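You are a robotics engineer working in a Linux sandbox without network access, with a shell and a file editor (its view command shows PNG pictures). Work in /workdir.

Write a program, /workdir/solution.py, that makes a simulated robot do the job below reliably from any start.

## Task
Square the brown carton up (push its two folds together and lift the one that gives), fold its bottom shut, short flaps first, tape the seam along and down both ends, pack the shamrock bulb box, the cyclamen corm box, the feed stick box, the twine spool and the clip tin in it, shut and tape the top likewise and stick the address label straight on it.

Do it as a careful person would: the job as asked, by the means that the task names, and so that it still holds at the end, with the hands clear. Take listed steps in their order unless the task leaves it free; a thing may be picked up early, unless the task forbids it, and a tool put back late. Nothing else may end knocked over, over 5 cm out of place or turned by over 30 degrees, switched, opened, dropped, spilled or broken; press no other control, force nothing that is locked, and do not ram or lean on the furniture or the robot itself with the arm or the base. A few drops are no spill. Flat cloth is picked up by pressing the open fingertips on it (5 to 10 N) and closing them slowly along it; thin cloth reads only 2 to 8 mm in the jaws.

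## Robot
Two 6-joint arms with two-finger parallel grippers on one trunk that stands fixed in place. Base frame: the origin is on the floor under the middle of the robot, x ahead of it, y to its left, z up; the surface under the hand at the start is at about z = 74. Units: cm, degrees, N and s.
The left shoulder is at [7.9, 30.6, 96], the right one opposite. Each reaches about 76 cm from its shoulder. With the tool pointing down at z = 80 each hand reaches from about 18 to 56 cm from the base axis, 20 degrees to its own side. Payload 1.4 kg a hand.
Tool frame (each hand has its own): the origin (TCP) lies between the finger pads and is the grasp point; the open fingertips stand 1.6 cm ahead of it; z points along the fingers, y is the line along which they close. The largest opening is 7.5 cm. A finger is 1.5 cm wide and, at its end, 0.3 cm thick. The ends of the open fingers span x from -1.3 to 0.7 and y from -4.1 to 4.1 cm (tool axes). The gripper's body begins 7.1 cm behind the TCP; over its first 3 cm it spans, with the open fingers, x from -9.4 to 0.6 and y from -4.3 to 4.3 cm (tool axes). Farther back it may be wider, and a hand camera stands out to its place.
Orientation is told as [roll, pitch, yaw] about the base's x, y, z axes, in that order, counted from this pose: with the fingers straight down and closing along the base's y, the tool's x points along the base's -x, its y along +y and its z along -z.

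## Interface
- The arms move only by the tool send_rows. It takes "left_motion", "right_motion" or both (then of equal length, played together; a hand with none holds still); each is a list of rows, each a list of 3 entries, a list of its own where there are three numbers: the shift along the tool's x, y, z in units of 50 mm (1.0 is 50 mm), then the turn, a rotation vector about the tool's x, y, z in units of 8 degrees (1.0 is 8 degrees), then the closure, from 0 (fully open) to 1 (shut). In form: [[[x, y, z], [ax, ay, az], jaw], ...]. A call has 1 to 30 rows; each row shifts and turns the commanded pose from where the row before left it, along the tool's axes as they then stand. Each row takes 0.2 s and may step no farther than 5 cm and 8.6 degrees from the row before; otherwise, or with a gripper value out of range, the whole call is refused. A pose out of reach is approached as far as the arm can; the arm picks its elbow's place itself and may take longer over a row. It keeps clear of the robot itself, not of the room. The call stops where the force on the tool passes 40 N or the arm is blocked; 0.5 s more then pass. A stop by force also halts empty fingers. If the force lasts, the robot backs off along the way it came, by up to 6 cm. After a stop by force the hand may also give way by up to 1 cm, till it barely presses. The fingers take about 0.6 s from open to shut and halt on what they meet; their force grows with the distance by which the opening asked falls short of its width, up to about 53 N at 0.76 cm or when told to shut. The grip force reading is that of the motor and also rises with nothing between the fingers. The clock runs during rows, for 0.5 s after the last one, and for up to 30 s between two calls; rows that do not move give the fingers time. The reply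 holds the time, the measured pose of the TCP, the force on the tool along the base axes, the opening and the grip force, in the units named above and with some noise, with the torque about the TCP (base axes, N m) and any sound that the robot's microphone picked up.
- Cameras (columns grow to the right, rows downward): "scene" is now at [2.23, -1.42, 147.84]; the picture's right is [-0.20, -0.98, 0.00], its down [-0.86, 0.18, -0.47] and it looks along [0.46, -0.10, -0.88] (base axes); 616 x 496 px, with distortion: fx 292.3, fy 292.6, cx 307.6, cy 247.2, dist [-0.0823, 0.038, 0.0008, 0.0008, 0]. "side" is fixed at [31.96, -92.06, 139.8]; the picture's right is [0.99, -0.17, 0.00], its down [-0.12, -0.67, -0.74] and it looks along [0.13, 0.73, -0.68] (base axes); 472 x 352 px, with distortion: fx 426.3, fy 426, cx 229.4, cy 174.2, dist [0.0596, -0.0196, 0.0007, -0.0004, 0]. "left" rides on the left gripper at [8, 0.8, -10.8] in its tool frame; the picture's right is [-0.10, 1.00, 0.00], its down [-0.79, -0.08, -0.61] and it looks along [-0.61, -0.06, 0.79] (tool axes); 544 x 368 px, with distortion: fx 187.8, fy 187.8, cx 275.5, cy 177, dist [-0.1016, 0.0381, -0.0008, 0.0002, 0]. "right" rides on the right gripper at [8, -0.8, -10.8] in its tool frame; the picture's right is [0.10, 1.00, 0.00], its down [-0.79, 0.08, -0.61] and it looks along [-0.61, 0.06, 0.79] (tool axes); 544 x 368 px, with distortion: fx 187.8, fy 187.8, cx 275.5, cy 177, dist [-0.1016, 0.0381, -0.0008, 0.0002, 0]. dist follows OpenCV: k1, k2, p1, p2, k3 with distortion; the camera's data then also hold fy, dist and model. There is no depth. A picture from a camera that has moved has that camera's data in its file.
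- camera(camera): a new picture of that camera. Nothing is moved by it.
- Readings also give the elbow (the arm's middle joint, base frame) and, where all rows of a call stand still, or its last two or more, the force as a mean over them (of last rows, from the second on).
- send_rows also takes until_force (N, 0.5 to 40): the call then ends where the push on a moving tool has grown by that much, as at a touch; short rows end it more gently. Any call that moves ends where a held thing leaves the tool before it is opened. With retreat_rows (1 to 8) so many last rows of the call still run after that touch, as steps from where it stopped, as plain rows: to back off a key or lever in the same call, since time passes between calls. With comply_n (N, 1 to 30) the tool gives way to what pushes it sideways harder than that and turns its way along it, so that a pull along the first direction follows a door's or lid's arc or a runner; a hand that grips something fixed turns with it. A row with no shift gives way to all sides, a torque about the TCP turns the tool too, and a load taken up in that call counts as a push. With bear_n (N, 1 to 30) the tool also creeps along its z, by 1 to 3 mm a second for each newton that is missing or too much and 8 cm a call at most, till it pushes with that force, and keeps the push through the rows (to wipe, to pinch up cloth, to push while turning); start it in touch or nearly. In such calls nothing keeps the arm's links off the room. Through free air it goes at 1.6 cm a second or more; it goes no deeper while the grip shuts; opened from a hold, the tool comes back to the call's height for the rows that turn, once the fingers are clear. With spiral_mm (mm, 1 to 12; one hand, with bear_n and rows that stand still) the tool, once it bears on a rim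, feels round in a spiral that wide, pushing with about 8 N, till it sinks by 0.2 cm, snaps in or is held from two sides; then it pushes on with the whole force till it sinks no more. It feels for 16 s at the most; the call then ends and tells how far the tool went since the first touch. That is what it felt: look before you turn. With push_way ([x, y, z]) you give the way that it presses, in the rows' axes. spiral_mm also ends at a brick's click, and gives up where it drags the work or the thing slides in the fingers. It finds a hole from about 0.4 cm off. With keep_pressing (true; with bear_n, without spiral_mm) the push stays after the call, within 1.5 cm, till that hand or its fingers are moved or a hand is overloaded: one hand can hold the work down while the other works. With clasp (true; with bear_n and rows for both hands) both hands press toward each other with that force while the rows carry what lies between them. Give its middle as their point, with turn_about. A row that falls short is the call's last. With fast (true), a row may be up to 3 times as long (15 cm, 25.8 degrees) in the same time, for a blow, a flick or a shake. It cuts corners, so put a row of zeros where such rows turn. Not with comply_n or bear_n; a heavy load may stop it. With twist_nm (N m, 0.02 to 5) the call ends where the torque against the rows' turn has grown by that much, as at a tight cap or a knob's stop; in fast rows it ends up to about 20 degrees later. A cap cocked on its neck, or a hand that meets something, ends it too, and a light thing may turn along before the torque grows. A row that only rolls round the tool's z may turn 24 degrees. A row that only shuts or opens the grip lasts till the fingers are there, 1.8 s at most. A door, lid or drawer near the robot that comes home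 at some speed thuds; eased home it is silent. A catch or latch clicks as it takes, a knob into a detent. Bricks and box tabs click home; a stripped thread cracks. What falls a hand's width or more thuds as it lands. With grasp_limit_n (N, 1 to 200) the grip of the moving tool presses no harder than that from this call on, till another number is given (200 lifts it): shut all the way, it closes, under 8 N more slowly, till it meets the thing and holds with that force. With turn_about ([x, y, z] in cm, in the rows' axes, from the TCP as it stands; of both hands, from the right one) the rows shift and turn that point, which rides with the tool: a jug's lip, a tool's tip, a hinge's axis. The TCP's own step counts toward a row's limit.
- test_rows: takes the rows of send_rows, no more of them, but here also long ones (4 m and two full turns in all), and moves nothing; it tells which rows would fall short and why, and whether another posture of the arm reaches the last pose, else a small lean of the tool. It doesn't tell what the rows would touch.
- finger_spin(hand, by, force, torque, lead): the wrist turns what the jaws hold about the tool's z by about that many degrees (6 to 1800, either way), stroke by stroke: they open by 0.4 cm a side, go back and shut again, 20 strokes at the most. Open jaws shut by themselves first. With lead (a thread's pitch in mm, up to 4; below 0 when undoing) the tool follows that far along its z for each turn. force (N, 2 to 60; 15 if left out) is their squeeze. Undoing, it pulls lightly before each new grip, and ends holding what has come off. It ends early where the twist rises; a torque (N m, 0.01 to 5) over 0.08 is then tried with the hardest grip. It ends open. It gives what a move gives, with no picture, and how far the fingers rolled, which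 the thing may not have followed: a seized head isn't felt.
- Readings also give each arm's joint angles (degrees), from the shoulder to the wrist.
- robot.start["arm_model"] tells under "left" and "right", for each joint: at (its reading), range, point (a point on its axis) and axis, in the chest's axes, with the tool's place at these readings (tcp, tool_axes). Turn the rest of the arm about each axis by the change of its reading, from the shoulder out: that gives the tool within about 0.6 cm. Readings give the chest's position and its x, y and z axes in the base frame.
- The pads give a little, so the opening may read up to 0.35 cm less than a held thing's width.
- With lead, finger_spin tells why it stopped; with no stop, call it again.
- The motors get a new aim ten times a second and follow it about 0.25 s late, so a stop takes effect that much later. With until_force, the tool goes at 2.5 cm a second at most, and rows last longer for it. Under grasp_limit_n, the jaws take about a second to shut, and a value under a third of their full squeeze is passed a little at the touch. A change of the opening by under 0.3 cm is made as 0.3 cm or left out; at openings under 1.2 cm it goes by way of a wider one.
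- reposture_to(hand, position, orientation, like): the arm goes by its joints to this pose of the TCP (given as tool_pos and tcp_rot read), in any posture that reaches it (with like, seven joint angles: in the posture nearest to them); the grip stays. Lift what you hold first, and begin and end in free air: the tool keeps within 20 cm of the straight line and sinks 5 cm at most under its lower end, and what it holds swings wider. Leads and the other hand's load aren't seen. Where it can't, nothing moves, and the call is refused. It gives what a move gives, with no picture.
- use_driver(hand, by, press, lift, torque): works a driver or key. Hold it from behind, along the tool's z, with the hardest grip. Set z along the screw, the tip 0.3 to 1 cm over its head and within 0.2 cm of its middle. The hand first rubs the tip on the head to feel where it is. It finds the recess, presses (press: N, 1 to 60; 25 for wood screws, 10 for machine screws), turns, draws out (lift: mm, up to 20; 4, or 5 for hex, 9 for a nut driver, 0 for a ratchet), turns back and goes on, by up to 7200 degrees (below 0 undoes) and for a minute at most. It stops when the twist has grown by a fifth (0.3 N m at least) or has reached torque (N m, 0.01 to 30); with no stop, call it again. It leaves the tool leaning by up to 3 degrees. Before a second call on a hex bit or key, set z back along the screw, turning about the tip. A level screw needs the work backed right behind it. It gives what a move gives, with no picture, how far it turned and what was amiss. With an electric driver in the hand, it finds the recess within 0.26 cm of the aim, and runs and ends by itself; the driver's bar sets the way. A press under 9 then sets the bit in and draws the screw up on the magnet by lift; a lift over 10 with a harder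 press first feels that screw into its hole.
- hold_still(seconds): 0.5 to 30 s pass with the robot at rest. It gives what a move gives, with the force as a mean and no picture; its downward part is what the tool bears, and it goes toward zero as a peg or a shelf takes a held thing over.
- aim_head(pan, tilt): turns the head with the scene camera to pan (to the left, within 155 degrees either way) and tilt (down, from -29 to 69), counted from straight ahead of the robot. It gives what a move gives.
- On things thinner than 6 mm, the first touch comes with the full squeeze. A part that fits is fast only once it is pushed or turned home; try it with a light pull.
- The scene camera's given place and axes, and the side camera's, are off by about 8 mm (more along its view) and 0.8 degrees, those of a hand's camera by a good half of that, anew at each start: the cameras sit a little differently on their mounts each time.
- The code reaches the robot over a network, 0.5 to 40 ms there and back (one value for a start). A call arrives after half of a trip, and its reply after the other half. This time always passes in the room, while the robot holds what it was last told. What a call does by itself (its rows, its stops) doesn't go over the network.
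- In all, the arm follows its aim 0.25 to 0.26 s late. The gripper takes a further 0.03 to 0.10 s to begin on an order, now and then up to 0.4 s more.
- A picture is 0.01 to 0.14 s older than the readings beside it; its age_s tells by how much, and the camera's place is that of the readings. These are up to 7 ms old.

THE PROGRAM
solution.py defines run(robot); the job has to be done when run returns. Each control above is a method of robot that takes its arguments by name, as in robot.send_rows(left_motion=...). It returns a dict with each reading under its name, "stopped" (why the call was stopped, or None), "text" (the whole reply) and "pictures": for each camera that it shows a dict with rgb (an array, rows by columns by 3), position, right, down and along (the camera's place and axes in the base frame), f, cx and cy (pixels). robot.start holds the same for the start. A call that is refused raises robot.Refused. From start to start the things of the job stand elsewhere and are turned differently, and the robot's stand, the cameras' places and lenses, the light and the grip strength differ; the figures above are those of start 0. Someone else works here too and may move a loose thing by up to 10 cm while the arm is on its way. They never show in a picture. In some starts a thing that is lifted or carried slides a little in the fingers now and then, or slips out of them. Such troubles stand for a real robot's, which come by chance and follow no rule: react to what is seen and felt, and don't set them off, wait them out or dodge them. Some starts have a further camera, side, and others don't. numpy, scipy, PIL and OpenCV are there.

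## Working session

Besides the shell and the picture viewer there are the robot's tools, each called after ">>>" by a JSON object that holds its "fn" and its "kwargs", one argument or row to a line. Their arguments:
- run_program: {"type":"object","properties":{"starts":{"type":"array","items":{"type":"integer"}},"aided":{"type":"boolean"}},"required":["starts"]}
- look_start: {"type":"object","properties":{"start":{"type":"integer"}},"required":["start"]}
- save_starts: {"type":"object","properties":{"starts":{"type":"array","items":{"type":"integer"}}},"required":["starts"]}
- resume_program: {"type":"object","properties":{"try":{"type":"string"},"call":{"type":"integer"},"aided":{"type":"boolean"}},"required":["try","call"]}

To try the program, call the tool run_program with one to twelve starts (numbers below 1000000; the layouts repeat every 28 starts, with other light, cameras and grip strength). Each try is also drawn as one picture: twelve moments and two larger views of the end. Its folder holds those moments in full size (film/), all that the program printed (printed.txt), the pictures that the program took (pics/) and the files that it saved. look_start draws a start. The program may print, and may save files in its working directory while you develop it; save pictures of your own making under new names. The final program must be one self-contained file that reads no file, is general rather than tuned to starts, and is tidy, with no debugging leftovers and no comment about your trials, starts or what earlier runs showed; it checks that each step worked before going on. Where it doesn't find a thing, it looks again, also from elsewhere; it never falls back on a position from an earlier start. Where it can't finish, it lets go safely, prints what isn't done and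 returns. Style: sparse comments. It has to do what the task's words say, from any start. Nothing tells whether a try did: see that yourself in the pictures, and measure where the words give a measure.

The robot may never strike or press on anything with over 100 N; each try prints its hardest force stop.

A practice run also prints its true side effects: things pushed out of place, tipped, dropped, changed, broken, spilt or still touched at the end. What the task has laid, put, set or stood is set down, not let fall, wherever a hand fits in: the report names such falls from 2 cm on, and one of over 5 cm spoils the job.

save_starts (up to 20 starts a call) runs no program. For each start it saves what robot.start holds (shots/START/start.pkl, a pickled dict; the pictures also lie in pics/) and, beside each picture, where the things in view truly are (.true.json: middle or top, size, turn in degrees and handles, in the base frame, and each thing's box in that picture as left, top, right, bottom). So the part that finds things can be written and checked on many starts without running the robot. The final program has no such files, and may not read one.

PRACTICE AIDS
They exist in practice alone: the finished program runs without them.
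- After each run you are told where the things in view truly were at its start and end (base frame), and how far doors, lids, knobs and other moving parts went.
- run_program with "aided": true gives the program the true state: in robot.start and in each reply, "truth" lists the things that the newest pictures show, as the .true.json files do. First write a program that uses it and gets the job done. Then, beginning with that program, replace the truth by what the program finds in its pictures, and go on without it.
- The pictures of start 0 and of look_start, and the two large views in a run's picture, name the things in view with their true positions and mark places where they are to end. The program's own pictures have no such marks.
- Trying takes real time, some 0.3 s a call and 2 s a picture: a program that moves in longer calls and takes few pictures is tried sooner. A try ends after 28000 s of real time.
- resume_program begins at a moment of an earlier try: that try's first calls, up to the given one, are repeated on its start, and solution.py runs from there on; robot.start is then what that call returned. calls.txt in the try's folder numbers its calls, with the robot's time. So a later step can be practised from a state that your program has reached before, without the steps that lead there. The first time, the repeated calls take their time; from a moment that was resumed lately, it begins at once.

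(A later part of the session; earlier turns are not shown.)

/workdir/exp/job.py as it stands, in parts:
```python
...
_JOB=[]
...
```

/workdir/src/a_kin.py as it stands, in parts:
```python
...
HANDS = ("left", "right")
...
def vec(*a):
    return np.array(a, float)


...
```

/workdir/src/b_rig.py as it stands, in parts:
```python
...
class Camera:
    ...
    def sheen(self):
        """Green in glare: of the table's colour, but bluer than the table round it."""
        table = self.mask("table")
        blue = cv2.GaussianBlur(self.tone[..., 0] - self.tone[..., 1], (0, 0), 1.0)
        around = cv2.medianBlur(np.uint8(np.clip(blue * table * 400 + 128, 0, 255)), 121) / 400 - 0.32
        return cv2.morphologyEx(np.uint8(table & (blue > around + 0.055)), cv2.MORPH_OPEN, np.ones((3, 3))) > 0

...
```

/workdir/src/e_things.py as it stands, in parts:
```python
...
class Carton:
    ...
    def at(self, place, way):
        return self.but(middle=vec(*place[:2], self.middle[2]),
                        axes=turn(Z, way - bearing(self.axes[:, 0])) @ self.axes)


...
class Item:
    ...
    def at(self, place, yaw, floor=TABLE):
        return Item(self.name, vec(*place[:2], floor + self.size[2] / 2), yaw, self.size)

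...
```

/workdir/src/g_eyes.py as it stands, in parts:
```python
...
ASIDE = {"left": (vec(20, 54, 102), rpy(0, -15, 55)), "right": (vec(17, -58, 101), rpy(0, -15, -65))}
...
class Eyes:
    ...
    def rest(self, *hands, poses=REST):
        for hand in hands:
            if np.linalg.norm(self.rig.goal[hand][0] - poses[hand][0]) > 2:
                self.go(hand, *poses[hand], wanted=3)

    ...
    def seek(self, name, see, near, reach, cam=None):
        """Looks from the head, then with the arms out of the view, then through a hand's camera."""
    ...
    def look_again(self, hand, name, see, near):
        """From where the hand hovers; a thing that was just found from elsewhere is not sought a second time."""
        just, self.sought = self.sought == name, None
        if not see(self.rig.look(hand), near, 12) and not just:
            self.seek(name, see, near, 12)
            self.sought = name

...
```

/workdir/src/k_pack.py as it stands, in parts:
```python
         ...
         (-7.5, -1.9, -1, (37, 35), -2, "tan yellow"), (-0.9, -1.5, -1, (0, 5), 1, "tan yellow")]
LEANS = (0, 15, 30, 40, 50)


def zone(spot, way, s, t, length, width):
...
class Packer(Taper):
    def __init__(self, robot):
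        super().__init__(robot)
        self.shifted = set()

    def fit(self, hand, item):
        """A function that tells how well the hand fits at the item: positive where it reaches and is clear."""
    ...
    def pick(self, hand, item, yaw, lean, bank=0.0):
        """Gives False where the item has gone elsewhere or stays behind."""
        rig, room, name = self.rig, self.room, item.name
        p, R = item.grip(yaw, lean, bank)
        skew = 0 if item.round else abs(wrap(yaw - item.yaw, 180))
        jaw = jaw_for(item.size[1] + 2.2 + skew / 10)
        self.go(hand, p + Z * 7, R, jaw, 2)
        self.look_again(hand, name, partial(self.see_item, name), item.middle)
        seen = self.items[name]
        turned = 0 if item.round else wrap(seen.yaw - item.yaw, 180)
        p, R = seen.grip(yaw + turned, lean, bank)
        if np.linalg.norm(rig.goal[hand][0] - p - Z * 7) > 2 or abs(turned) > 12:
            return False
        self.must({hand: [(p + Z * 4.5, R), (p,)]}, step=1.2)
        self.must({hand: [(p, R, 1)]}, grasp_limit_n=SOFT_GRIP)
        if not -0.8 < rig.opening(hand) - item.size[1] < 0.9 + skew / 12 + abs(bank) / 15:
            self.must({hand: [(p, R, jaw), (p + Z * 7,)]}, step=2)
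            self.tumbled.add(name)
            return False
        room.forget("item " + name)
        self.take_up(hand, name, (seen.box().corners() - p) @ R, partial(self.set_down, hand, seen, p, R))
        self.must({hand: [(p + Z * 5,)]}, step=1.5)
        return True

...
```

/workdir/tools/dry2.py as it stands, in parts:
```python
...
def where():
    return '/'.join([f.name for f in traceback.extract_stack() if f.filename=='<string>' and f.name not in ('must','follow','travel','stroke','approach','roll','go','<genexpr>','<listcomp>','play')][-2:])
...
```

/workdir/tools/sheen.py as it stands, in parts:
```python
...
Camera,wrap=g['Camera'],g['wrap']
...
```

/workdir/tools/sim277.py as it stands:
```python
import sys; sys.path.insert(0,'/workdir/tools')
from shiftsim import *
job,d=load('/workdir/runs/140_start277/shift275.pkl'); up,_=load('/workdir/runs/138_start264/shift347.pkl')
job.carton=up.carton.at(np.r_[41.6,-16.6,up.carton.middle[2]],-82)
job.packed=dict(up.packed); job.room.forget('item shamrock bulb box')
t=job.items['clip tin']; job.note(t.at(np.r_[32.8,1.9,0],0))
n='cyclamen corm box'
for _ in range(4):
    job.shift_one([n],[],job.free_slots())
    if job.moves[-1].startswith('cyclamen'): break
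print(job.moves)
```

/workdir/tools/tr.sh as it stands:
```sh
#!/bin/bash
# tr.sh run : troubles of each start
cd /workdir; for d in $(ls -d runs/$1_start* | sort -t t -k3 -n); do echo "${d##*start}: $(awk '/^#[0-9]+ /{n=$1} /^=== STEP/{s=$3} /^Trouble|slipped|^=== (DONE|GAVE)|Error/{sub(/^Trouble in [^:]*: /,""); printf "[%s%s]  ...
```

```bash
cd /workdir && python3 - <<'X'
p='src/b_rig.py'; s=open(p).read()
old="""        around = cv2.medianBlur(np.uint8(np.clip(blue * table * 400 + 128, 0, 255)), 121) / 400 - 0.32
"""
new="""        # A chequer of extremes cancels in the median, so only the table counts.
        chequer = np.indices(table.shape).sum(0) % 2 * 255
        around = cv2.medianBlur(np.uint8(np.where(table, np.clip(blue * 400 + 128, 0, 255), chequer)), 121) / 400 - 0.32
"""
assert old in s; open(p,'w').write(s.replace(old,new))
p='src/k_pack.py'; s=open(p).read()
for old,new in [("        self.shifted = set()\n\n    def fit","        self.shifted, self.balks = set(), {}\n\n    def fit"),
('''        """Gives False where the item has gone elsewhere or stays behind."""
''','''        """Gives False where the item has gone elsewhere or stays behind.
        Where the hand's camera keeps seeing it in a new place, the head's decides."""
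'''),
("""        self.look_again(hand, name, partial(self.see_item, name), item.middle)
""","""        see, balks = partial(self.see_item, name), self.balks.pop(name, 0)
        if balks < BALKS:
            self.look_again(hand, name, see, item.middle)
"""),
("""or abs(turned) > 12:
            return False
""","""or abs(turned) > 12:
            self.balks[name] = balks + 1
            if balks + 1 >= BALKS:
                self.rest(hand, poses=ASIDE)
                self.seek(name, see, item.middle, 12)
            return False
"""),
("LEANS = (0, 15, 30, 40, 50)\n","LEANS = (0, 15, 30, 40, 50)\nBALKS = 3\n")]:
    assert s.count(old)==1,old; s=s.replace(old,new)
open(p,'w').write(s)
X
awk 'length>120' src/*.py; grep -n "def rest" -A8 src/g_eyes.py | cut -d- -f2-; python3 tools/sheen.py src; python3 tools/sim277.py
cp exp/job.py exp/jobbalk.py; cat >> exp/jobbalk.py <<'X'
UPTO=7
_fi=find_item
def find_item(cam,name,near,reach,ignore=None,tumbled=False):
    r=_fi(cam,name,near,reach,ignore,tumbled); j=_JOB[0]
    if r is not None and cam.name in HANDS and j.zones and name in ('shamrock bulb box','feed stick box') and abs(wrap(j.items[name].yaw-r.yaw,180))<45:
        r=r.at(r.middle+vec(0,1.8,0),r.yaw+85)
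    return r
X
tools/mk.sh exp/jobbalk.py
```

```text
57:    def rest(self, *hands, poses=REST):
        for hand in hands:
            if np.linalg.norm(self.rig.goal[hand][0] - poses[hand][0]) > 2:
                self.go(hand, *poses[hand], wanted=3)

    def overhang(self, points):
        return self.room.boxes["table"].distance(points * (1, 1, 0) + Z * (TABLE - 4)).max()

    def survey(self):
src 275 [[0.27, 0.73, 1.07], [0.44, 1.11, 1.69]] 2 start15#284:1.2/1 art1056#50:1.6/1
['twine[59.5 18.6]>[32.6 11.6]m2.5', 'drag cyclamen>[57.9 19.8]', 'cyclamen[57.9 19.8]>[42.6 11.6]m2.5']
```

>>> {"fn": "run_program", "kwargs": {
  "starts": [291,278],
  "aided": true
}}

```text
start 291: the program ran to its end; ended at 1246 s after 471 calls; force stops 0; side effects: none; picture: runs/143_start291/film.png
truly, at the start (base frame, cm): brown carton middle [46.9, -20.2, 74.2], turned -79.0 degrees; shamrock bulb box middle [37.0, -0.4, 76.0], turned 172.0 degrees; brown carton inside top [42.5, -21.1, 82.8], turned -79.0 degrees; cyclamen corm box middle [43.5, 8.4, 76.0], turned -118.0 degrees; feed stick box middle [47.8, 24.8, 75.2], turned 171.0 degrees; twine spool middle [36.7, 19.1, 75.9], turned 98.0 degrees; clip tin middle [59.3, 20.2, 75.5], turned -136.0 degrees; address label middle [53.1, 8.0, 81.5], turned -84.0 degrees; brown carton left bottom flap middle [37.4, -18.5, 74.9], turned to 0.0 degrees (shut 90.0, open 0.0); brown carton front bottom flap middle [37.7, -22.0, 74.2], turned to 0.0 degrees (shut 90.0, open 0.0); brown carton left wall middle [46.2, -16.8, 74.9], turned to 2.0 degrees (shut 90.0, open 0.0); spider plantlet middle [49.9, 63.3, 79.8], turned 90.0 degrees; brown carton left top flap middle [55.1, -15.1, 74.9],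 turned to 0.0 degrees (shut 90.0, open 0.0); brown carton back bottom flap middle [41.0, -38.7, 75.2], turned to 0.0 degrees (shut 90.0, open 0.0); brown carton front top flap middle [56.1, -18.4, 74.2], turned to 0.0 degrees (shut 90.0, open 0.0); spider plantlet middle [56.9, 63.3, 79.8], turned 90.0 degrees
truly, at the end (base frame, cm): brown carton middle [49.5, -21.3, 79.2], turned -81.0 degrees; shamrock bulb box middle [45.8, -28.3, 76.7], turned 100.0 degrees; brown carton inside top [40.9, -22.6, 74.8], turned -81.0 degrees; cyclamen corm box middle [39.6, -29.3, 76.7], turned -80.0 degrees; feed stick box middle [43.8, -15.2, 75.9], turned -80.0 degrees; twine spool middle [37.4, -15.8, 76.6], turned 177.0 degrees; clip tin middle [38.9, -22.0, 75.9], turned -119.0 degrees; address label middle [53.1, 8.0, 81.5], turned -84.0 degrees; brown carton back top flap middle [32.4, -23.8, 88.6], turned to 0.7 degrees (shut 90.0, open 0.0); brown carton front top flap middle [49.5, -21.3, 88.6], turned to 0.7 degrees (shut 90.0, open 0.0); brown carton left top flap middle [39.1, -10.5, 88.2], turned to 0.0 degrees (shut 90.0, open 0.0); brown carton right top flap middle [42.8, -34.6, 88.2], turned to -0.0 degrees (shut 90.0, open 0.0); brown carton back wall middle [32.3, -23.8, 79.2], turned to 89.8 degrees (shut 90.0, open 0.0); brown carton left wall middle [39.1, -10.5, 79.2], turned to 90.2 degrees (shut 90.0, open 0.0); brown carton right wall middle [42.7, -34.6, 79.2], turned to 90.2 degrees (shut 90.0, open 0.0); brown carton back bottom flap middle [36.6, -23.2, 74.2], turned to 90.1 degrees (shut 90.0, open 0.0)
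truly, parts that move: brown carton left bottom flap turns from 90 (shut) to 0 (open) degrees: 0 at the start, 0 to 129.1 on the way, 89.8 at the end; brown carton front bottom flap turns from 90 (shut) to 0 (open) degrees: 0 at the start, -0.7 to 90.3 on the way, 90.1 at the end; brown carton left wall turns from 90 (shut) to 0 (open) degrees: 2 at the start, 2 to 135 on the way, 90.2 at the end; brown carton left top flap turns from 90 (shut) to 0 (open) degrees: 0 at the start, 0 to 0 on the way, 0 at the end; brown carton back bottom flap turns from 90 (shut) to 0 (open) degrees: 0 at the start, 0 to 90.3 on the way, 90.1 at the end; brown carton front top flap turns from 90 (shut) to 0 (open) degrees: 0 at the start, 0 to 1.9 on the way, 0.7 at the end; brown carton back wall turns from 90 (shut) to 0 (open) degrees: 178 at the start, 45 to 178 on the way, 89.8 at the end; brown carton back top flap turns from 90 (shut) to 0 (open) degrees: 0 at the start, -3.7 to 1.2 on the way, 0.7 at the end

start 278: the program ran to its end; ended at 1151 s after 428 calls; force stops 0; side effects: none; picture: runs/143_start278/film.png
truly, at the start (base frame, cm): shamrock bulb box middle [29.8, 9.8, 76.0], turned 135.0 degrees; brown carton inside top [40.0, -11.5, 82.8], turned -90.0 degrees; cyclamen corm box middle [53.1, 26.8, 76.0], turned -66.0 degrees; feed stick box middle [42.3, 6.1, 75.2], turned 45.0 degrees; twine spool middle [41.9, 28.6, 75.9], turned 108.0 degrees; clip tin middle [64.7, 22.4, 75.5], turned -34.0 degrees; address label middle [54.0, 9.0, 81.5], turned -90.0 degrees; brown carton left bottom flap middle [35.5, -8.0, 74.9], turned to 0.0 degrees (shut 90.0, open 0.0); brown carton front bottom flap middle [35.1, -11.5, 74.2],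 turned to 0.0 degrees (shut 90.0, open 0.0); brown carton left wall middle [44.5, -8.0, 74.9], turned to 2.0 degrees (shut 90.0, open 0.0); brown carton back bottom flap middle [35.1, -28.5, 75.2], turned to 0.0 degrees (shut 90.0, open 0.0); brown carton back wall middle [44.5, -28.5, 75.2], turned to 178.0 degrees (shut 90.0, open 0.0); brown carton right bottom flap middle [35.5, -32.0, 74.5], turned to -0.0 degrees (shut 90.0, open 0.0); brown carton left top flap middle [53.5, -8.0, 74.9], turned to 0.0 degrees (shut 90.0, open 0.0); brown carton front top flap middle [53.9, -11.5, 74.2], turned to 0.0 degrees (shut 90.0, open 0.0); brown carton right wall middle [44.5, -32.0, 74.5], turned to 2.0 degrees (shut 90.0, open 0.0)
truly, at the end (base frame, cm): brown carton middle [50.7, -20.8, 79.2], turned -83.0 degrees; shamrock bulb box middle [46.6, -27.6, 76.7], turned 98.0 degrees; brown carton inside top [42.1, -21.9, 74.8], turned -83.0 degrees; cyclamen corm box middle [40.5, -28.4, 76.7], turned -81.0 degrees; feed stick box middle [44.9, -14.5, 75.9], turned -79.0 degrees; twine spool middle [39.0, -14.6, 76.6], turned 125.0 degrees; clip tin middle [40.1, -21.5, 75.9], turned -37.0 degrees; address label middle [54.0, 9.0, 81.5], turned -90.0 degrees; brown carton back top flap middle [33.6, -23.1, 88.6], turned to 0.7 degrees (shut 90.0, open 0.0); brown carton front top flap middle [50.7, -20.8, 88.6], turned to 0.9 degrees (shut 90.0, open 0.0); brown carton left top flap middle [40.6, -9.9, 88.2], turned to 0.0 degrees (shut 90.0, open 0.0); brown carton right top flap middle [43.7, -34.0, 88.2], turned to -0.0 degrees (shut 90.0, open 0.0); brown carton back wall middle [33.5, -23.1, 79.2], turned to 90.5 degrees (shut 90.0, open 0.0); brown carton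 left wall middle [40.6, -9.9, 79.2], turned to 89.5 degrees (shut 90.0, open 0.0); brown carton right wall middle [43.6, -34.0, 79.2], turned to 89.5 degrees (shut 90.0, open 0.0); brown carton back bottom flap middle [37.8, -22.6, 74.2], turned to 90.1 degrees (shut 90.0, open 0.0)
truly, parts that move: brown carton left bottom flap turns from 90 (shut) to 0 (open) degrees: 0 at the start, 0 to 132.1 on the way, 89.8 at the end; brown carton front bottom flap turns from 90 (shut) to 0 (open) degrees: 0 at the start, -0.5 to 90.3 on the way, 90.1 at the end; brown carton left wall turns from 90 (shut) to 0 (open) degrees: 2 at the start, 2 to 111.7 on the way, 89.5 at the end; brown carton back bottom flap turns from 90 (shut) to 0 (open) degrees: 0 at the start, 0 to 90.3 on the way, 90.1 at the end; brown carton back wall turns from 90 (shut) to 0 (open) degrees: 178 at the start, 45 to 178 on the way, 90.5 at the end; brown carton right bottom flap turns from 90 (shut) to 0 (open) degrees: -0 at the start, -0 to 127.5 on the way, 89.8 at the end; brown carton left top flap turns from 90 (shut) to 0 (open) degrees: 0 at the start, 0 to 0 on the way, 0 at the end; brown carton front top flap turns from 90 (shut) to 0 (open) degrees: 0 at the start, 0 to 1.1 on the way, 0.9 at the end
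```

```bash
cd /workdir && tools/tr.sh 143; grep -E "SEE (feed stick)" runs/143_start278/log.txt | cut -c1-90 | tail -8; cat src/*.py > solution.py; python3 -m py_compile solution.py; python3 tools/unused.py; cp -r src old/src30; cp solution.py old/final_144.py; grep -cE "pickle|truth|open\(" solution.py
```

```text
278: [6#428] === DONE at call 428 clock 1151 
291: [6#471] === DONE at call 471 clock 1246 
#338 SEE feed stick box by left: [37.1 39.2 75.2] y88 TRUE [37.7, 36.9, 75.2] y2.0 t0
#340 SEE feed stick box by left: [37.2 37.5 75.2] y3 TRUE [37.7, 36.9, 75.2] y2.0 t0
#342 SEE feed stick box by left: [37.1 39.3 75.2] y87 TRUE [37.7, 36.9, 75.2] y2.0 t0
#344 SEE feed stick box by scene: [37.2 37.2 75.2] y2 TRUE [37.7, 36.9, 75.2] y2.0 t0
#357 SEE feed stick box by right: [29.9  1.9 75.2] y145 TRUE [30.2, -0.5, 75.2] y-120.0 t0
#359 SEE feed stick box by right: [29.6  0.2 75.2] y61 TRUE [30.2, -0.5, 75.2] y-120.0 t0
#364 SEE feed stick box by right: [29.8  1.9 75.2] y145 TRUE [30.2, -0.5, 75.2] y-120.0 t0
#367 SEE feed stick box by scene: [29.9 -0.2 75.2] y59 TRUE [30.2, -0.5, 75.2] y-120.0 t0
unused Camera printed
unused Camera sheen
unused run
0
```

>>> {"fn": "run_program", "kwargs": {
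  "starts": [319,333,296,297,298,299,300,301,302,303,304,306]
}}

```text
start 319: the program ran to its end; ended at 1426 s after 541 calls; force stops 0; side effects: none; picture: runs/144_start319/film.png
truly, at the start (base frame, cm): shamrock bulb box middle [37.0, -0.4, 76.0], turned 172.0 degrees; brown carton inside top [42.5, -21.1, 82.8], turned -79.0 degrees; cyclamen corm box middle [43.5, 8.4, 76.0], turned -118.0 degrees; feed stick box middle [47.8, 24.8, 75.2], turned 171.0 degrees; twine spool middle [36.7, 19.1, 75.9], turned 98.0 degrees; clip tin middle [59.3, 20.2, 75.5], turned -136.0 degrees; address label middle [53.1, 8.0, 81.5], turned -84.0 degrees; brown carton left bottom flap middle [37.4, -18.5, 74.9], turned to 0.0 degrees (shut 90.0, open 0.0); brown carton front bottom flap middle [37.7, -22.0, 74.2], turned to 0.0 degrees (shut 90.0, open 0.0); brown carton left wall middle [46.2, -16.8, 74.9], turned to 2.0 degrees (shut 90.0, open 0.0); brown carton back bottom flap middle [41.0, -38.7, 75.2], turned to 0.0 degrees (shut 90.0, open 0.0); brown carton left top flap middle [55.1, -15.1, 74.9], turned to 0.0 degrees (shut 90.0, open 0.0); brown carton back wall middle [50.2, -36.9, 75.2], turned to 178.0 degrees (shut 90.0, open 0.0); brown carton front top flap middle [56.1, -18.4, 74.2], turned to 0.0 degrees (shut 90.0, open 0.0); label feeder middle [55.7, 8.3, 77.7], turned -84.0 degrees; brown carton back top flap middle [59.4, -35.1, 75.2], turned to 0.0 degrees (shut 90.0, open 0.0)
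truly, at the end (base frame, cm): brown carton middle [48.6, -11.8, 79.2], turned -43.0 degrees; shamrock bulb box middle [49.6, -19.5, 76.7], turned 136.0 degrees; brown carton inside top [42.6, -18.1, 74.8], turned -43.0 degrees; cyclamen corm box middle [45.7, -24.4, 76.7], turned -43.0 degrees; feed stick box middle [40.6, -10.8, 75.9], turned -39.0 degrees; twine spool middle [36.0, -14.7, 76.6], turned -146.0 degrees; clip tin middle [40.8, -18.9, 75.8], turned -80.0 degrees; address label middle [39.3, -20.7, 84.5], turned -134.0 degrees; spider plantlet middle [49.9, 63.3, 79.8], turned 90.0 degrees; brown carton back wall middle [36.6, -24.4, 79.2], turned to 89.9 degrees (shut 90.0, open 0.0); brown carton back top flap middle [39.6, -21.3, 84.3], turned to 90.2 degrees (shut 90.0, open 0.0); red tape gun middle [50.6, -56.2, 76.9], turned 11.0 degrees; brown carton right top flap middle [48.3, -23.5, 83.9], turned to 90.0 degrees (shut 90.0, open 0.0); spider plantlet middle [56.9, 63.3, 79.8], turned 90.0 degrees; brown carton back bottom flap middle [39.6, -21.3, 74.2], turned to 90.0 degrees (shut 90.0, open 0.0); brown carton left top flap middle [36.9, -12.7, 83.9], turned to 90.0 degrees (shut 90.0, open 0.0)
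truly, parts that move: brown carton left bottom flap turns from 90 (shut) to 0 (open) degrees: 0 at the start, 0 to 134.3 on the way, 89.7 at the end; brown carton front bottom flap turns from 90 (shut) to 0 (open) degrees: 0 at the start, -0.4 to 90.3 on the way, 90 at the end; brown carton left wall turns from 90 (shut) to 0 (open) degrees: 2 at the start, 2 to 135 on the way, 90.1 at the end; brown carton back bottom flap turns from 90 (shut) to 0 (open) degrees: 0 at the start, 0 to 90.3 on the way, 90 at the end; brown carton left top flap turns from 90 (shut) to 0 (open) degrees: 0 at the start, 0 to 127.8 on the way, 90 at the end; brown carton back wall turns from 90 (shut) to 0 (open) degrees: 178 at the start, 45 to 178 on the way, 89.9 at the end; brown carton front top flap turns from 90 (shut) to 0 (open) degrees: 0 at the start, 0 to 90.3 on the way, 90.2 at the end; brown carton back top flap turns from 90 (shut) to 0 (open) degrees: 0 at the start, -2.8 to 90.3 on the way, 90.2 at the end
The parcel is packed, taped and labelled.

start 333: the program ran to its end; ended at 1514 s after 565 calls; force stops 0; side effects: none; picture: runs/144_start333/film.png
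truly, at the start (base frame, cm): brown carton middle [49.6, -24.2, 74.2], turned -70.0 degrees; shamrock bulb box middle [45.1, 9.9, 76.0], turned 62.0 degrees; brown carton inside top [45.4, -25.8, 82.8], turned -70.0 degrees; cyclamen corm box middle [72.7, 14.5, 76.0], turned 65.0 degrees; feed stick box middle [39.6, 26.8, 75.2], turned 88.0 degrees; twine spool middle [59.6, 18.9, 75.9], turned 159.0 degrees; clip tin middle [39.7, -5.6, 75.5], turned 16.0 degrees; address label middle [55.4, 5.4, 81.5], turned -101.0 degrees; brown carton left bottom flap middle [40.0, -24.0, 74.9], turned to 0.0 degrees (shut 90.0, open 0.0); brown carton front bottom flap middle [40.8, -27.5, 74.2], turned to 0.0 degrees (shut 90.0, open 0.0); brown carton left wall middle [48.4, -20.9, 74.9], turned to 2.0 degrees (shut 90.0, open 0.0); brown carton left top flap middle [56.8, -17.8, 74.9], turned to 0.0 degrees (shut 90.0, open 0.0); brown carton back bottom flap middle [46.7, -43.4, 75.2], turned to 0.0 degrees (shut 90.0, open 0.0); brown carton front top flap middle [58.4, -21.0, 74.2], turned to 0.0 degrees (shut 90.0, open 0.0); spider plantlet middle [49.9, 63.3, 79.8], turned 90.0 degrees; brown carton back wall middle [55.5, -40.1, 75.2], turned to 178.0 degrees (shut 90.0, open 0.0)
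truly, at the end (base frame, cm): brown carton middle [48.4, -13.2, 79.2], turned -42.0 degrees; shamrock bulb box middle [49.4, -20.7, 76.7], turned -40.0 degrees; brown carton inside top [42.5, -19.6, 74.8], turned -42.0 degrees; cyclamen corm box middle [45.4, -25.5, 76.7], turned -40.0 degrees; twine spool middle [40.9, -20.6, 76.2], turned 117.0 degrees; clip tin middle [36.1, -16.1, 76.2], turned -70.0 degrees; address label middle [39.5, -22.8, 84.5], turned -131.0 degrees; brown carton back wall middle [36.7, -26.1, 79.2], turned to 90.2 degrees (shut 90.0, open 0.0); spider plantlet middle [49.9, 63.3, 79.8], turned 90.0 degrees; brown carton back top flap middle [39.6, -22.9, 84.3], turned to 90.2 degrees (shut 90.0, open 0.0); brown carton right top flap middle [48.3, -25.0, 83.9], turned to 90.0 degrees (shut 90.0, open 0.0); spider plantlet middle [56.9, 63.3, 79.8], turned 90.0 degrees; red tape gun middle [54.2, -63.5, 76.9], turned 2.0 degrees; brown carton back bottom flap middle [39.6, -22.9, 74.2], turned to 90.0 degrees (shut 90.0, open 0.0); brown carton left top flap middle [36.7, -14.3, 83.9], turned to 90.0 degrees (shut 90.0, open 0.0); brown carton front top flap middle [45.5, -16.4, 84.3], turned to 90.2 degrees (shut 90.0, open 0.0)
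truly, parts that move: brown carton left bottom flap turns from 90 (shut) to 0 (open) degrees: 0 at the start, 0 to 128.3 on the way, 89.7 at the end; brown carton front bottom flap turns from 90 (shut) to 0 (open) degrees: 0 at the start, -0.6 to 90.3 on the way, 90 at the end; brown carton left wall turns from 90 (shut) to 0 (open) degrees: 2 at the start, 2 to 135 on the way, 89.8 at the end; brown carton left top flap turns from 90 (shut) to 0 (open) degrees: 0 at the start, 0 to 127.4 on the way, 90 at the end; brown carton back bottom flap turns from 90 (shut) to 0 (open) degrees: 0 at the start, 0 to 90.3 on the way, 90 at the end; brown carton front top flap turns from 90 (shut) to 0 (open) degrees: 0 at the start, 0 to 90.3 on the way, 90.2 at the end; brown carton back wall turns from 90 (shut) to 0 (open) degrees: 178 at the start, 45 to 178 on the way, 90.2 at the end; brown carton back top flap turns from 90 (shut) to 0 (open) degrees: 0 at the start, -2.8 to 90.3 on the way, 90.2 at the end
Trouble in packing: the shamrock bulb box has slipped from the left hand.
The parcel is packed, taped and labelled.

start 296: the program ran to its end; ended at 1361 s after 533 calls; force stops 0; side effects: none; picture: runs/144_start296/film.png
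truly, at the start (base frame, cm): brown carton middle [44.5, -16.5, 74.2], turned -90.0 degrees; shamrock bulb box middle [43.5, 22.0, 76.0], turned -70.0 degrees; brown carton inside top [40.0, -16.5, 82.8], turned -90.0 degrees; cyclamen corm box middle [34.1, 4.7, 76.0], turned 95.0 degrees; feed stick box middle [36.4, 13.0, 75.2], turned 169.0 degrees; twine spool middle [28.9, 22.0, 75.9], turned -28.0 degrees; clip tin middle [62.3, 23.8, 75.5], turned -35.0 degrees; address label middle [54.0, 4.0, 81.5], turned -90.0 degrees; brown carton front bottom flap middle [35.1, -16.5, 74.2], turned to 0.0 degrees (shut 90.0, open 0.0); brown carton left bottom flap middle [35.5, -13.0, 74.9], turned to 0.0 degrees (shut 90.0, open 0.0); brown carton left wall middle [44.5, -13.0, 74.9], turned to 2.0 degrees (shut 90.0, open 0.0); brown carton back bottom flap middle [35.1, -33.5, 75.2], turned to 0.0 degrees (shut 90.0, open 0.0); brown carton back wall middle [44.5, -33.5, 75.2], turned to 178.0 degrees (shut 90.0, open 0.0); brown carton right bottom flap middle [35.5, -37.0, 74.5], turned to -0.0 degrees (shut 90.0, open 0.0); brown carton left top flap middle [53.5, -13.0, 74.9], turned to 0.0 degrees (shut 90.0, open 0.0); brown carton front top flap middle [53.9, -16.5, 74.2], turned to 0.0 degrees (shut 90.0, open 0.0)
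truly, at the end (base frame, cm): brown carton inside top [43.4, -20.4, 74.8], turned -45.0 degrees; cyclamen corm box middle [46.3, -26.7, 76.7], turned 137.0 degrees; feed stick box middle [41.9, -13.0, 75.9], turned 135.0 degrees; twine spool middle [37.0, -17.1, 76.6], turned 47.0 degrees; clip tin middle [41.5, -21.0, 75.8], turned -39.0 degrees; address label middle [39.7, -22.2, 84.5], turned -135.0 degrees; spider plantlet middle [44.9, 63.3, 79.8], turned 90.0 degrees; red tape gun middle [45.2, -59.7, 76.9], turned 10.0 degrees; brown carton back wall middle [37.3, -26.5, 79.2], turned to 90.1 degrees (shut 90.0, open 0.0); brown carton back top flap middle [40.3, -23.5, 84.3], turned to 90.0 degrees (shut 90.0, open 0.0); spider plantlet middle [51.9, 63.3, 79.8], turned 90.0 degrees; brown carton right top flap middle [49.0, -25.9, 83.9], turned to 89.9 degrees (shut 90.0, open 0.0); blue vial middle [46.5, 74.0, 78.1], turned 90.0 degrees; brown carton right wall middle [52.0, -29.0, 79.2], turned to 89.9 degrees (shut 90.0, open 0.0); cuttings block middle [55.5, 63.5, 76.1], turned -90.0 degrees; brown carton back bottom flap middle [40.3, -23.5, 74.2], turned to 90.0 degrees (shut 90.0, open 0.0)
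truly, parts that move: brown carton front bottom flap turns from 90 (shut) to 0 (open) degrees: 0 at the start, -0.4 to 90.3 on the way, 90 at the end; brown carton left bottom flap turns from 90 (shut) to 0 (open) degrees: 0 at the start, 0 to 130.2 on the way, 89.7 at the end; brown carton left wall turns from 90 (shut) to 0 (open) degrees: 2 at the start, 2 to 110.8 on the way, 89.9 at the end; brown carton back bottom flap turns from 90 (shut) to 0 (open) degrees: 0 at the start, -0.1 to 90.3 on the way, 90 at the end; brown carton back wall turns from 90 (shut) to 0 (open) degrees: 178 at the start, 45 to 178 on the way, 90.1 at the end; brown carton right bottom flap turns from 90 (shut) to 0 (open) degrees: -0 at the start, -0 to 128.4 on the way, 89.7 at the end; brown carton left top flap turns from 90 (shut) to 0 (open) degrees: 0 at the start, 0 to 125.4 on the way, 89.9 at the end; brown carton front top flap turns from 90 (shut) to 0 (open) degrees: 0 at the start, 0 to 90.3 on the way, 90.2 at the end
The parcel is packed, taped and labelled.

start 297: the program ran to its end; ended at 1349 s after 512 calls; force stops 0; side effects: none; picture: runs/144_start297/film.png
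truly, at the start (base frame, cm): brown carton middle [37.0, -25.3, 74.2], turned -65.0 degrees; shamrock bulb box middle [33.4, 3.9, 76.0], turned 38.0 degrees; brown carton inside top [33.0, -27.1, 82.8], turned -65.0 degrees; cyclamen corm box middle [47.6, 2.2, 76.0], turned -96.0 degrees; feed stick box middle [38.8, 18.5, 75.2], turned -75.0 degrees; twine spool middle [54.7, 11.4, 75.9], turned -32.0 degrees; clip tin middle [52.7, 21.3, 75.5], turned -60.0 degrees; address label middle [55.5, -0.6, 81.5], turned -92.0 degrees; brown carton left bottom flap middle [27.4, -25.8, 74.9], turned to 0.0 degrees (shut 90.0, open 0.0); brown carton left wall middle [35.6, -22.1, 74.9], turned to 2.0 degrees (shut 90.0, open 0.0); brown carton front bottom flap middle [28.5, -29.2, 74.2], turned to 0.0 degrees (shut 90.0, open 0.0); brown carton left top flap middle [43.7, -18.3, 74.9], turned to 0.0 degrees (shut 90.0, open 0.0); spider plantlet middle [44.9, 58.3, 79.8], turned 90.0 degrees; brown carton front top flap middle [45.6, -21.3, 74.2], turned to 0.0 degrees (shut 90.0, open 0.0); brown carton back wall middle [44.1, -40.7, 75.2], turned to 178.0 degrees (shut 90.0, open 0.0); brown carton back bottom flap middle [35.6, -44.6, 75.2], turned to 0.0 degrees (shut 90.0, open 0.0)
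truly, at the end (base frame, cm): brown carton middle [50.9, -19.0, 79.2], turned -47.0 degrees; shamrock bulb box middle [51.2, -26.3, 76.7], turned -48.0 degrees; brown carton inside top [44.6, -24.9, 74.8], turned -47.0 degrees; cyclamen corm box middle [46.5, -30.9, 76.7], turned 134.0 degrees; feed stick box middle [43.3, -18.4, 75.9], turned -49.0 degrees; twine spool middle [42.5, -25.8, 76.2], turned -1.0 degrees; clip tin middle [38.0, -21.6, 76.2], turned 12.0 degrees; address label middle [40.8, -26.5, 84.5], turned -135.0 degrees; spider plantlet middle [44.9, 58.3, 79.8], turned 90.0 degrees; brown carton back wall middle [38.2, -30.8, 79.2], turned to 90.3 degrees (shut 90.0, open 0.0); brown carton back top flap middle [41.4, -27.9, 84.3], turned to 90.2 degrees (shut 90.0, open 0.0); spider plantlet middle [51.9, 58.3, 79.8], turned 90.0 degrees; brown carton right top flap middle [49.9, -30.7, 83.9], turned to 90.0 degrees (shut 90.0, open 0.0); blue vial middle [46.5, 69.0, 78.1], turned 90.0 degrees; brown carton left top flap middle [39.2, -19.1, 83.9], turned to 90.0 degrees (shut 90.0, open 0.0); brown carton back bottom flap middle [41.4, -27.9, 74.2], turned to 90.0 degrees (shut 90.0, open 0.0)
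truly, parts that move: brown carton left bottom flap turns from 90 (shut) to 0 (open) degrees: 0 at the start, 0 to 127.8 on the way, 89.7 at the end; brown carton left wall turns from 90 (shut) to 0 (open) degrees: 2 at the start, 2 to 135 on the way, 89.7 at the end; brown carton front bottom flap turns from 90 (shut) to 0 (open) degrees: 0 at the start, -0.7 to 90.3 on the way, 90 at the end; brown carton left top flap turns from 90 (shut) to 0 (open) degrees: 0 at the start, 0 to 130.8 on the way, 90 at the end; brown carton front top flap turns from 90 (shut) to 0 (open) degrees: 0 at the start, -0.9 to 90.3 on the way, 90.2 at the end; brown carton back wall turns from 90 (shut) to 0 (open) degrees: 178 at the start, 45 to 178 on the way, 90.3 at the end; brown carton back bottom flap turns from 90 (shut) to 0 (open) degrees: 0 at the start, 0 to 90.3 on the way, 90 at the end; brown carton back top flap turns from 90 (shut) to 0 (open) degrees: 0 at the start, -0.9 to 90.3 on the way, 90.2 at the end
The parcel is packed, taped and labelled.

start 298: the program ran to its end; ended at 1505 s after 570 calls; force stops 0; side effects: none; picture: runs/144_start298/film.png
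truly, at the start (base frame, cm): shamrock bulb box middle [43.4, 1.2, 76.0], turned 180.0 degrees; brown carton inside top [49.9, -18.8, 82.8], turned -76.0 degrees; cyclamen corm box middle [47.9, 12.9, 76.0], turned -21.0 degrees; feed stick box middle [53.2, 30.1, 75.2], turned 91.0 degrees; twine spool middle [42.2, 30.3, 75.9], turned -60.0 degrees; clip tin middle [66.7, 26.4, 75.5], turned -101.0 degrees; address label middle [62.4, 5.9, 81.5], turned -81.0 degrees; brown carton left bottom flap middle [44.6, -16.5, 74.9], turned to 0.0 degrees (shut 90.0, open 0.0); brown carton front bottom flap middle [45.1, -20.0, 74.2], turned to 0.0 degrees (shut 90.0, open 0.0); brown carton left wall middle [53.3, -14.3, 74.9], turned to 2.0 degrees (shut 90.0, open 0.0); brown carton back bottom flap middle [49.2, -36.5, 75.2], turned to 0.0 degrees (shut 90.0, open 0.0); brown carton right bottom flap middle [50.5, -39.8, 74.5], turned to -0.0 degrees (shut 90.0, open 0.0); brown carton left top flap middle [62.0, -12.1, 74.9], turned to 0.0 degrees (shut 90.0, open 0.0); brown carton back wall middle [58.3, -34.2, 75.2], turned to 178.0 degrees (shut 90.0, open 0.0); brown carton front top flap middle [63.3, -15.5, 74.2], turned to 0.0 degrees (shut 90.0, open 0.0); brown carton right wall middle [59.2, -37.6, 74.5], turned to 2.0 degrees (shut 90.0, open 0.0)
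truly, at the end (base frame, cm): shamrock bulb box middle [50.9, -18.1, 76.7], turned 143.0 degrees; brown carton inside top [44.5, -17.8, 74.8], turned -41.0 degrees; feed stick box middle [42.7, -10.4, 75.9], turned -41.0 degrees; twine spool middle [42.8, -18.6, 76.2], turned 64.0 degrees; clip tin middle [38.0, -14.9, 76.2], turned -62.0 degrees; address label middle [41.4, -20.6, 84.5], turned -130.0 degrees; brown carton back wall middle [38.7, -24.3, 79.2], turned to 90.0 degrees (shut 90.0, open 0.0); brown carton back top flap middle [41.6, -21.1, 84.3], turned to 90.2 degrees (shut 90.0, open 0.0); brown carton right top flap middle [50.4, -23.0, 83.9], turned to 90.0 degrees (shut 90.0, open 0.0); spider plantlet middle [54.9, 68.3, 79.8], turned 90.0 degrees; brown carton back bottom flap middle [41.6, -21.1, 74.2], turned to 90.0 degrees (shut 90.0, open 0.0); brown carton right wall middle [53.6, -25.9, 79.2], turned to 90.0 degrees (shut 90.0, open 0.0); red tape gun middle [59.3, -56.2, 76.9], turned 24.0 degrees; brown carton left top flap middle [38.6, -12.6, 83.9], turned to 90.0 degrees (shut 90.0, open 0.0)
truly, parts that move: brown carton left bottom flap turns from 90 (shut) to 0 (open) degrees: 0 at the start, 0 to 131.6 on the way, 89.7 at the end; brown carton front bottom flap turns from 90 (shut) to 0 (open) degrees: 0 at the start, -0.8 to 90.3 on the way, 90 at the end; brown carton left wall turns from 90 (shut) to 0 (open) degrees: 2 at the start, 2 to 135 on the way, 90 at the end; brown carton back bottom flap turns from 90 (shut) to 0 (open) degrees: 0 at the start, 0 to 90.3 on the way, 90 at the end; brown carton right bottom flap turns from 90 (shut) to 0 (open) degrees: -0 at the start, -0 to 129.7 on the way, 89.7 at the end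; brown carton left top flap turns from 90 (shut) to 0 (open) degrees: 0 at the start, 0 to 126.1 on the way, 90 at the end; brown carton back wall turns from 90 (shut) to 0 (open) degrees: 178 at the start, 45 to 178 on the way, 90 at the end; brown carton front top flap turns from 90 (shut) to 0 (open) degrees: 0 at the start, 0 to 90.3 on the way, 90.2 at the end
Trouble in shutting and taping the bottom: the tape gun has slipped from the right hand.
Trouble in packing: the twine spool has slipped from the right hand.
The parcel is packed, taped and labelled.

start 299: the program ran to its end; ended at 1318 s after 511 calls; force stops 0; side effects: none; picture: runs/144_start299/film.png
truly, at the start (base frame, cm): shamrock bulb box middle [43.8, 25.5, 76.0], turned 74.0 degrees; brown carton inside top [45.4, -13.5, 82.8], turned -109.0 degrees; cyclamen corm box middle [49.1, 16.0, 76.0], turned 179.0 degrees; feed stick box middle [52.7, 29.8, 75.2], turned 97.0 degrees; twine spool middle [44.0, 6.3, 75.9], turned 12.0 degrees; clip tin middle [62.7, 19.9, 75.5], turned -96.0 degrees; address label middle [64.0, 7.5, 81.5], turned -94.0 degrees; brown carton front bottom flap middle [40.8, -12.0, 74.2], turned to 0.0 degrees (shut 90.0, open 0.0); brown carton left bottom flap middle [42.2, -8.8, 74.9], turned to 0.0 degrees (shut 90.0, open 0.0); brown carton back bottom flap middle [35.3, -28.1, 75.2], turned to 0.0 degrees (shut 90.0, open 0.0); brown carton left wall middle [50.8, -11.6, 74.9], turned to 2.0 degrees (shut 90.0, open 0.0); brown carton right bottom flap middle [34.6, -31.5, 74.5], turned to -0.0 degrees (shut 90.0, open 0.0); brown carton back wall middle [44.2, -31.1, 75.2], turned to 178.0 degrees (shut 90.0, open 0.0);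 brown carton right wall middle [43.1, -34.4, 74.5], turned to 2.0 degrees (shut 90.0, open 0.0); brown carton left top flap middle [59.3, -14.5, 74.9], turned to 0.0 degrees (shut 90.0, open 0.0); brown carton front top flap middle [58.5, -18.0, 74.2], turned to 0.0 degrees (shut 90.0, open 0.0)
truly, at the end (base frame, cm): brown carton middle [50.3, -12.3, 79.2], turned -48.0 degrees; brown carton inside top [43.9, -18.1, 74.8], turned -48.0 degrees; cyclamen corm box middle [46.3, -24.6, 76.7], turned -45.0 degrees; feed stick box middle [42.6, -11.0, 75.9], turned -48.0 degrees; twine spool middle [42.0, -19.0, 76.2], turned 87.0 degrees; clip tin middle [37.7, -15.0, 76.2], turned -54.0 degrees; address label middle [40.5, -20.4, 84.5], turned -137.0 degrees; red tape gun middle [47.9, -54.1, 76.9], turned 9.0 degrees; brown carton back wall middle [37.5, -24.0, 79.2], turned to 90.3 degrees (shut 90.0, open 0.0); brown carton back top flap middle [40.7, -21.1, 84.3], turned to 90.2 degrees (shut 90.0, open 0.0); spider plantlet middle [49.8, 68.3, 79.8], turned 90.0 degrees; brown carton right top flap middle [49.2, -24.0, 83.9], turned to 90.0 degrees (shut 90.0, open 0.0); brown carton right wall middle [52.0, -27.2, 79.2], turned to 89.7 degrees (shut 90.0, open 0.0); spider plantlet middle [56.8, 68.3, 79.8], turned 90.0 degrees; brown carton back bottom flap middle [40.7, -21.1, 74.2], turned to 90.0 degrees (shut 90.0, open 0.0)
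truly, parts that move: brown carton front bottom flap turns from 90 (shut) to 0 (open) degrees: 0 at the start, -0.2 to 90.3 on the way, 90 at the end; brown carton left bottom flap turns from 90 (shut) to 0 (open) degrees: 0 at the start, 0 to 130.4 on the way, 89.7 at the end; brown carton back bottom flap turns from 90 (shut) to 0 (open) degrees: 0 at the start, 0 to 90.3 on the way, 90 at the end; brown carton left wall turns from 90 (shut) to 0 (open) degrees: 2 at the start, 2 to 92.9 on the way, 89.7 at the end; brown carton right bottom flap turns from 90 (shut) to 0 (open) degrees: -0 at the start, -0 to 128.8 on the way, 89.7 at the end; brown carton back wall turns from 90 (shut) to 0 (open) degrees: 178 at the start, 45 to 178 on the way, 90.3 at the end; brown carton right wall turns from 90 (shut) to 0 (open) degrees: 2 at the start, 2 to 135 on the way, 89.7 at the end; brown carton left top flap turns from 90 (shut) to 0 (open) degrees: 0 at the start, 0 to 125.5 on the way, 90 at the end
The parcel is packed, taped and labelled.

start 300: the program ran to its end; ended at 1401 s after 523 calls; force stops 0; side effects: none; picture: runs/144_start300/film.png
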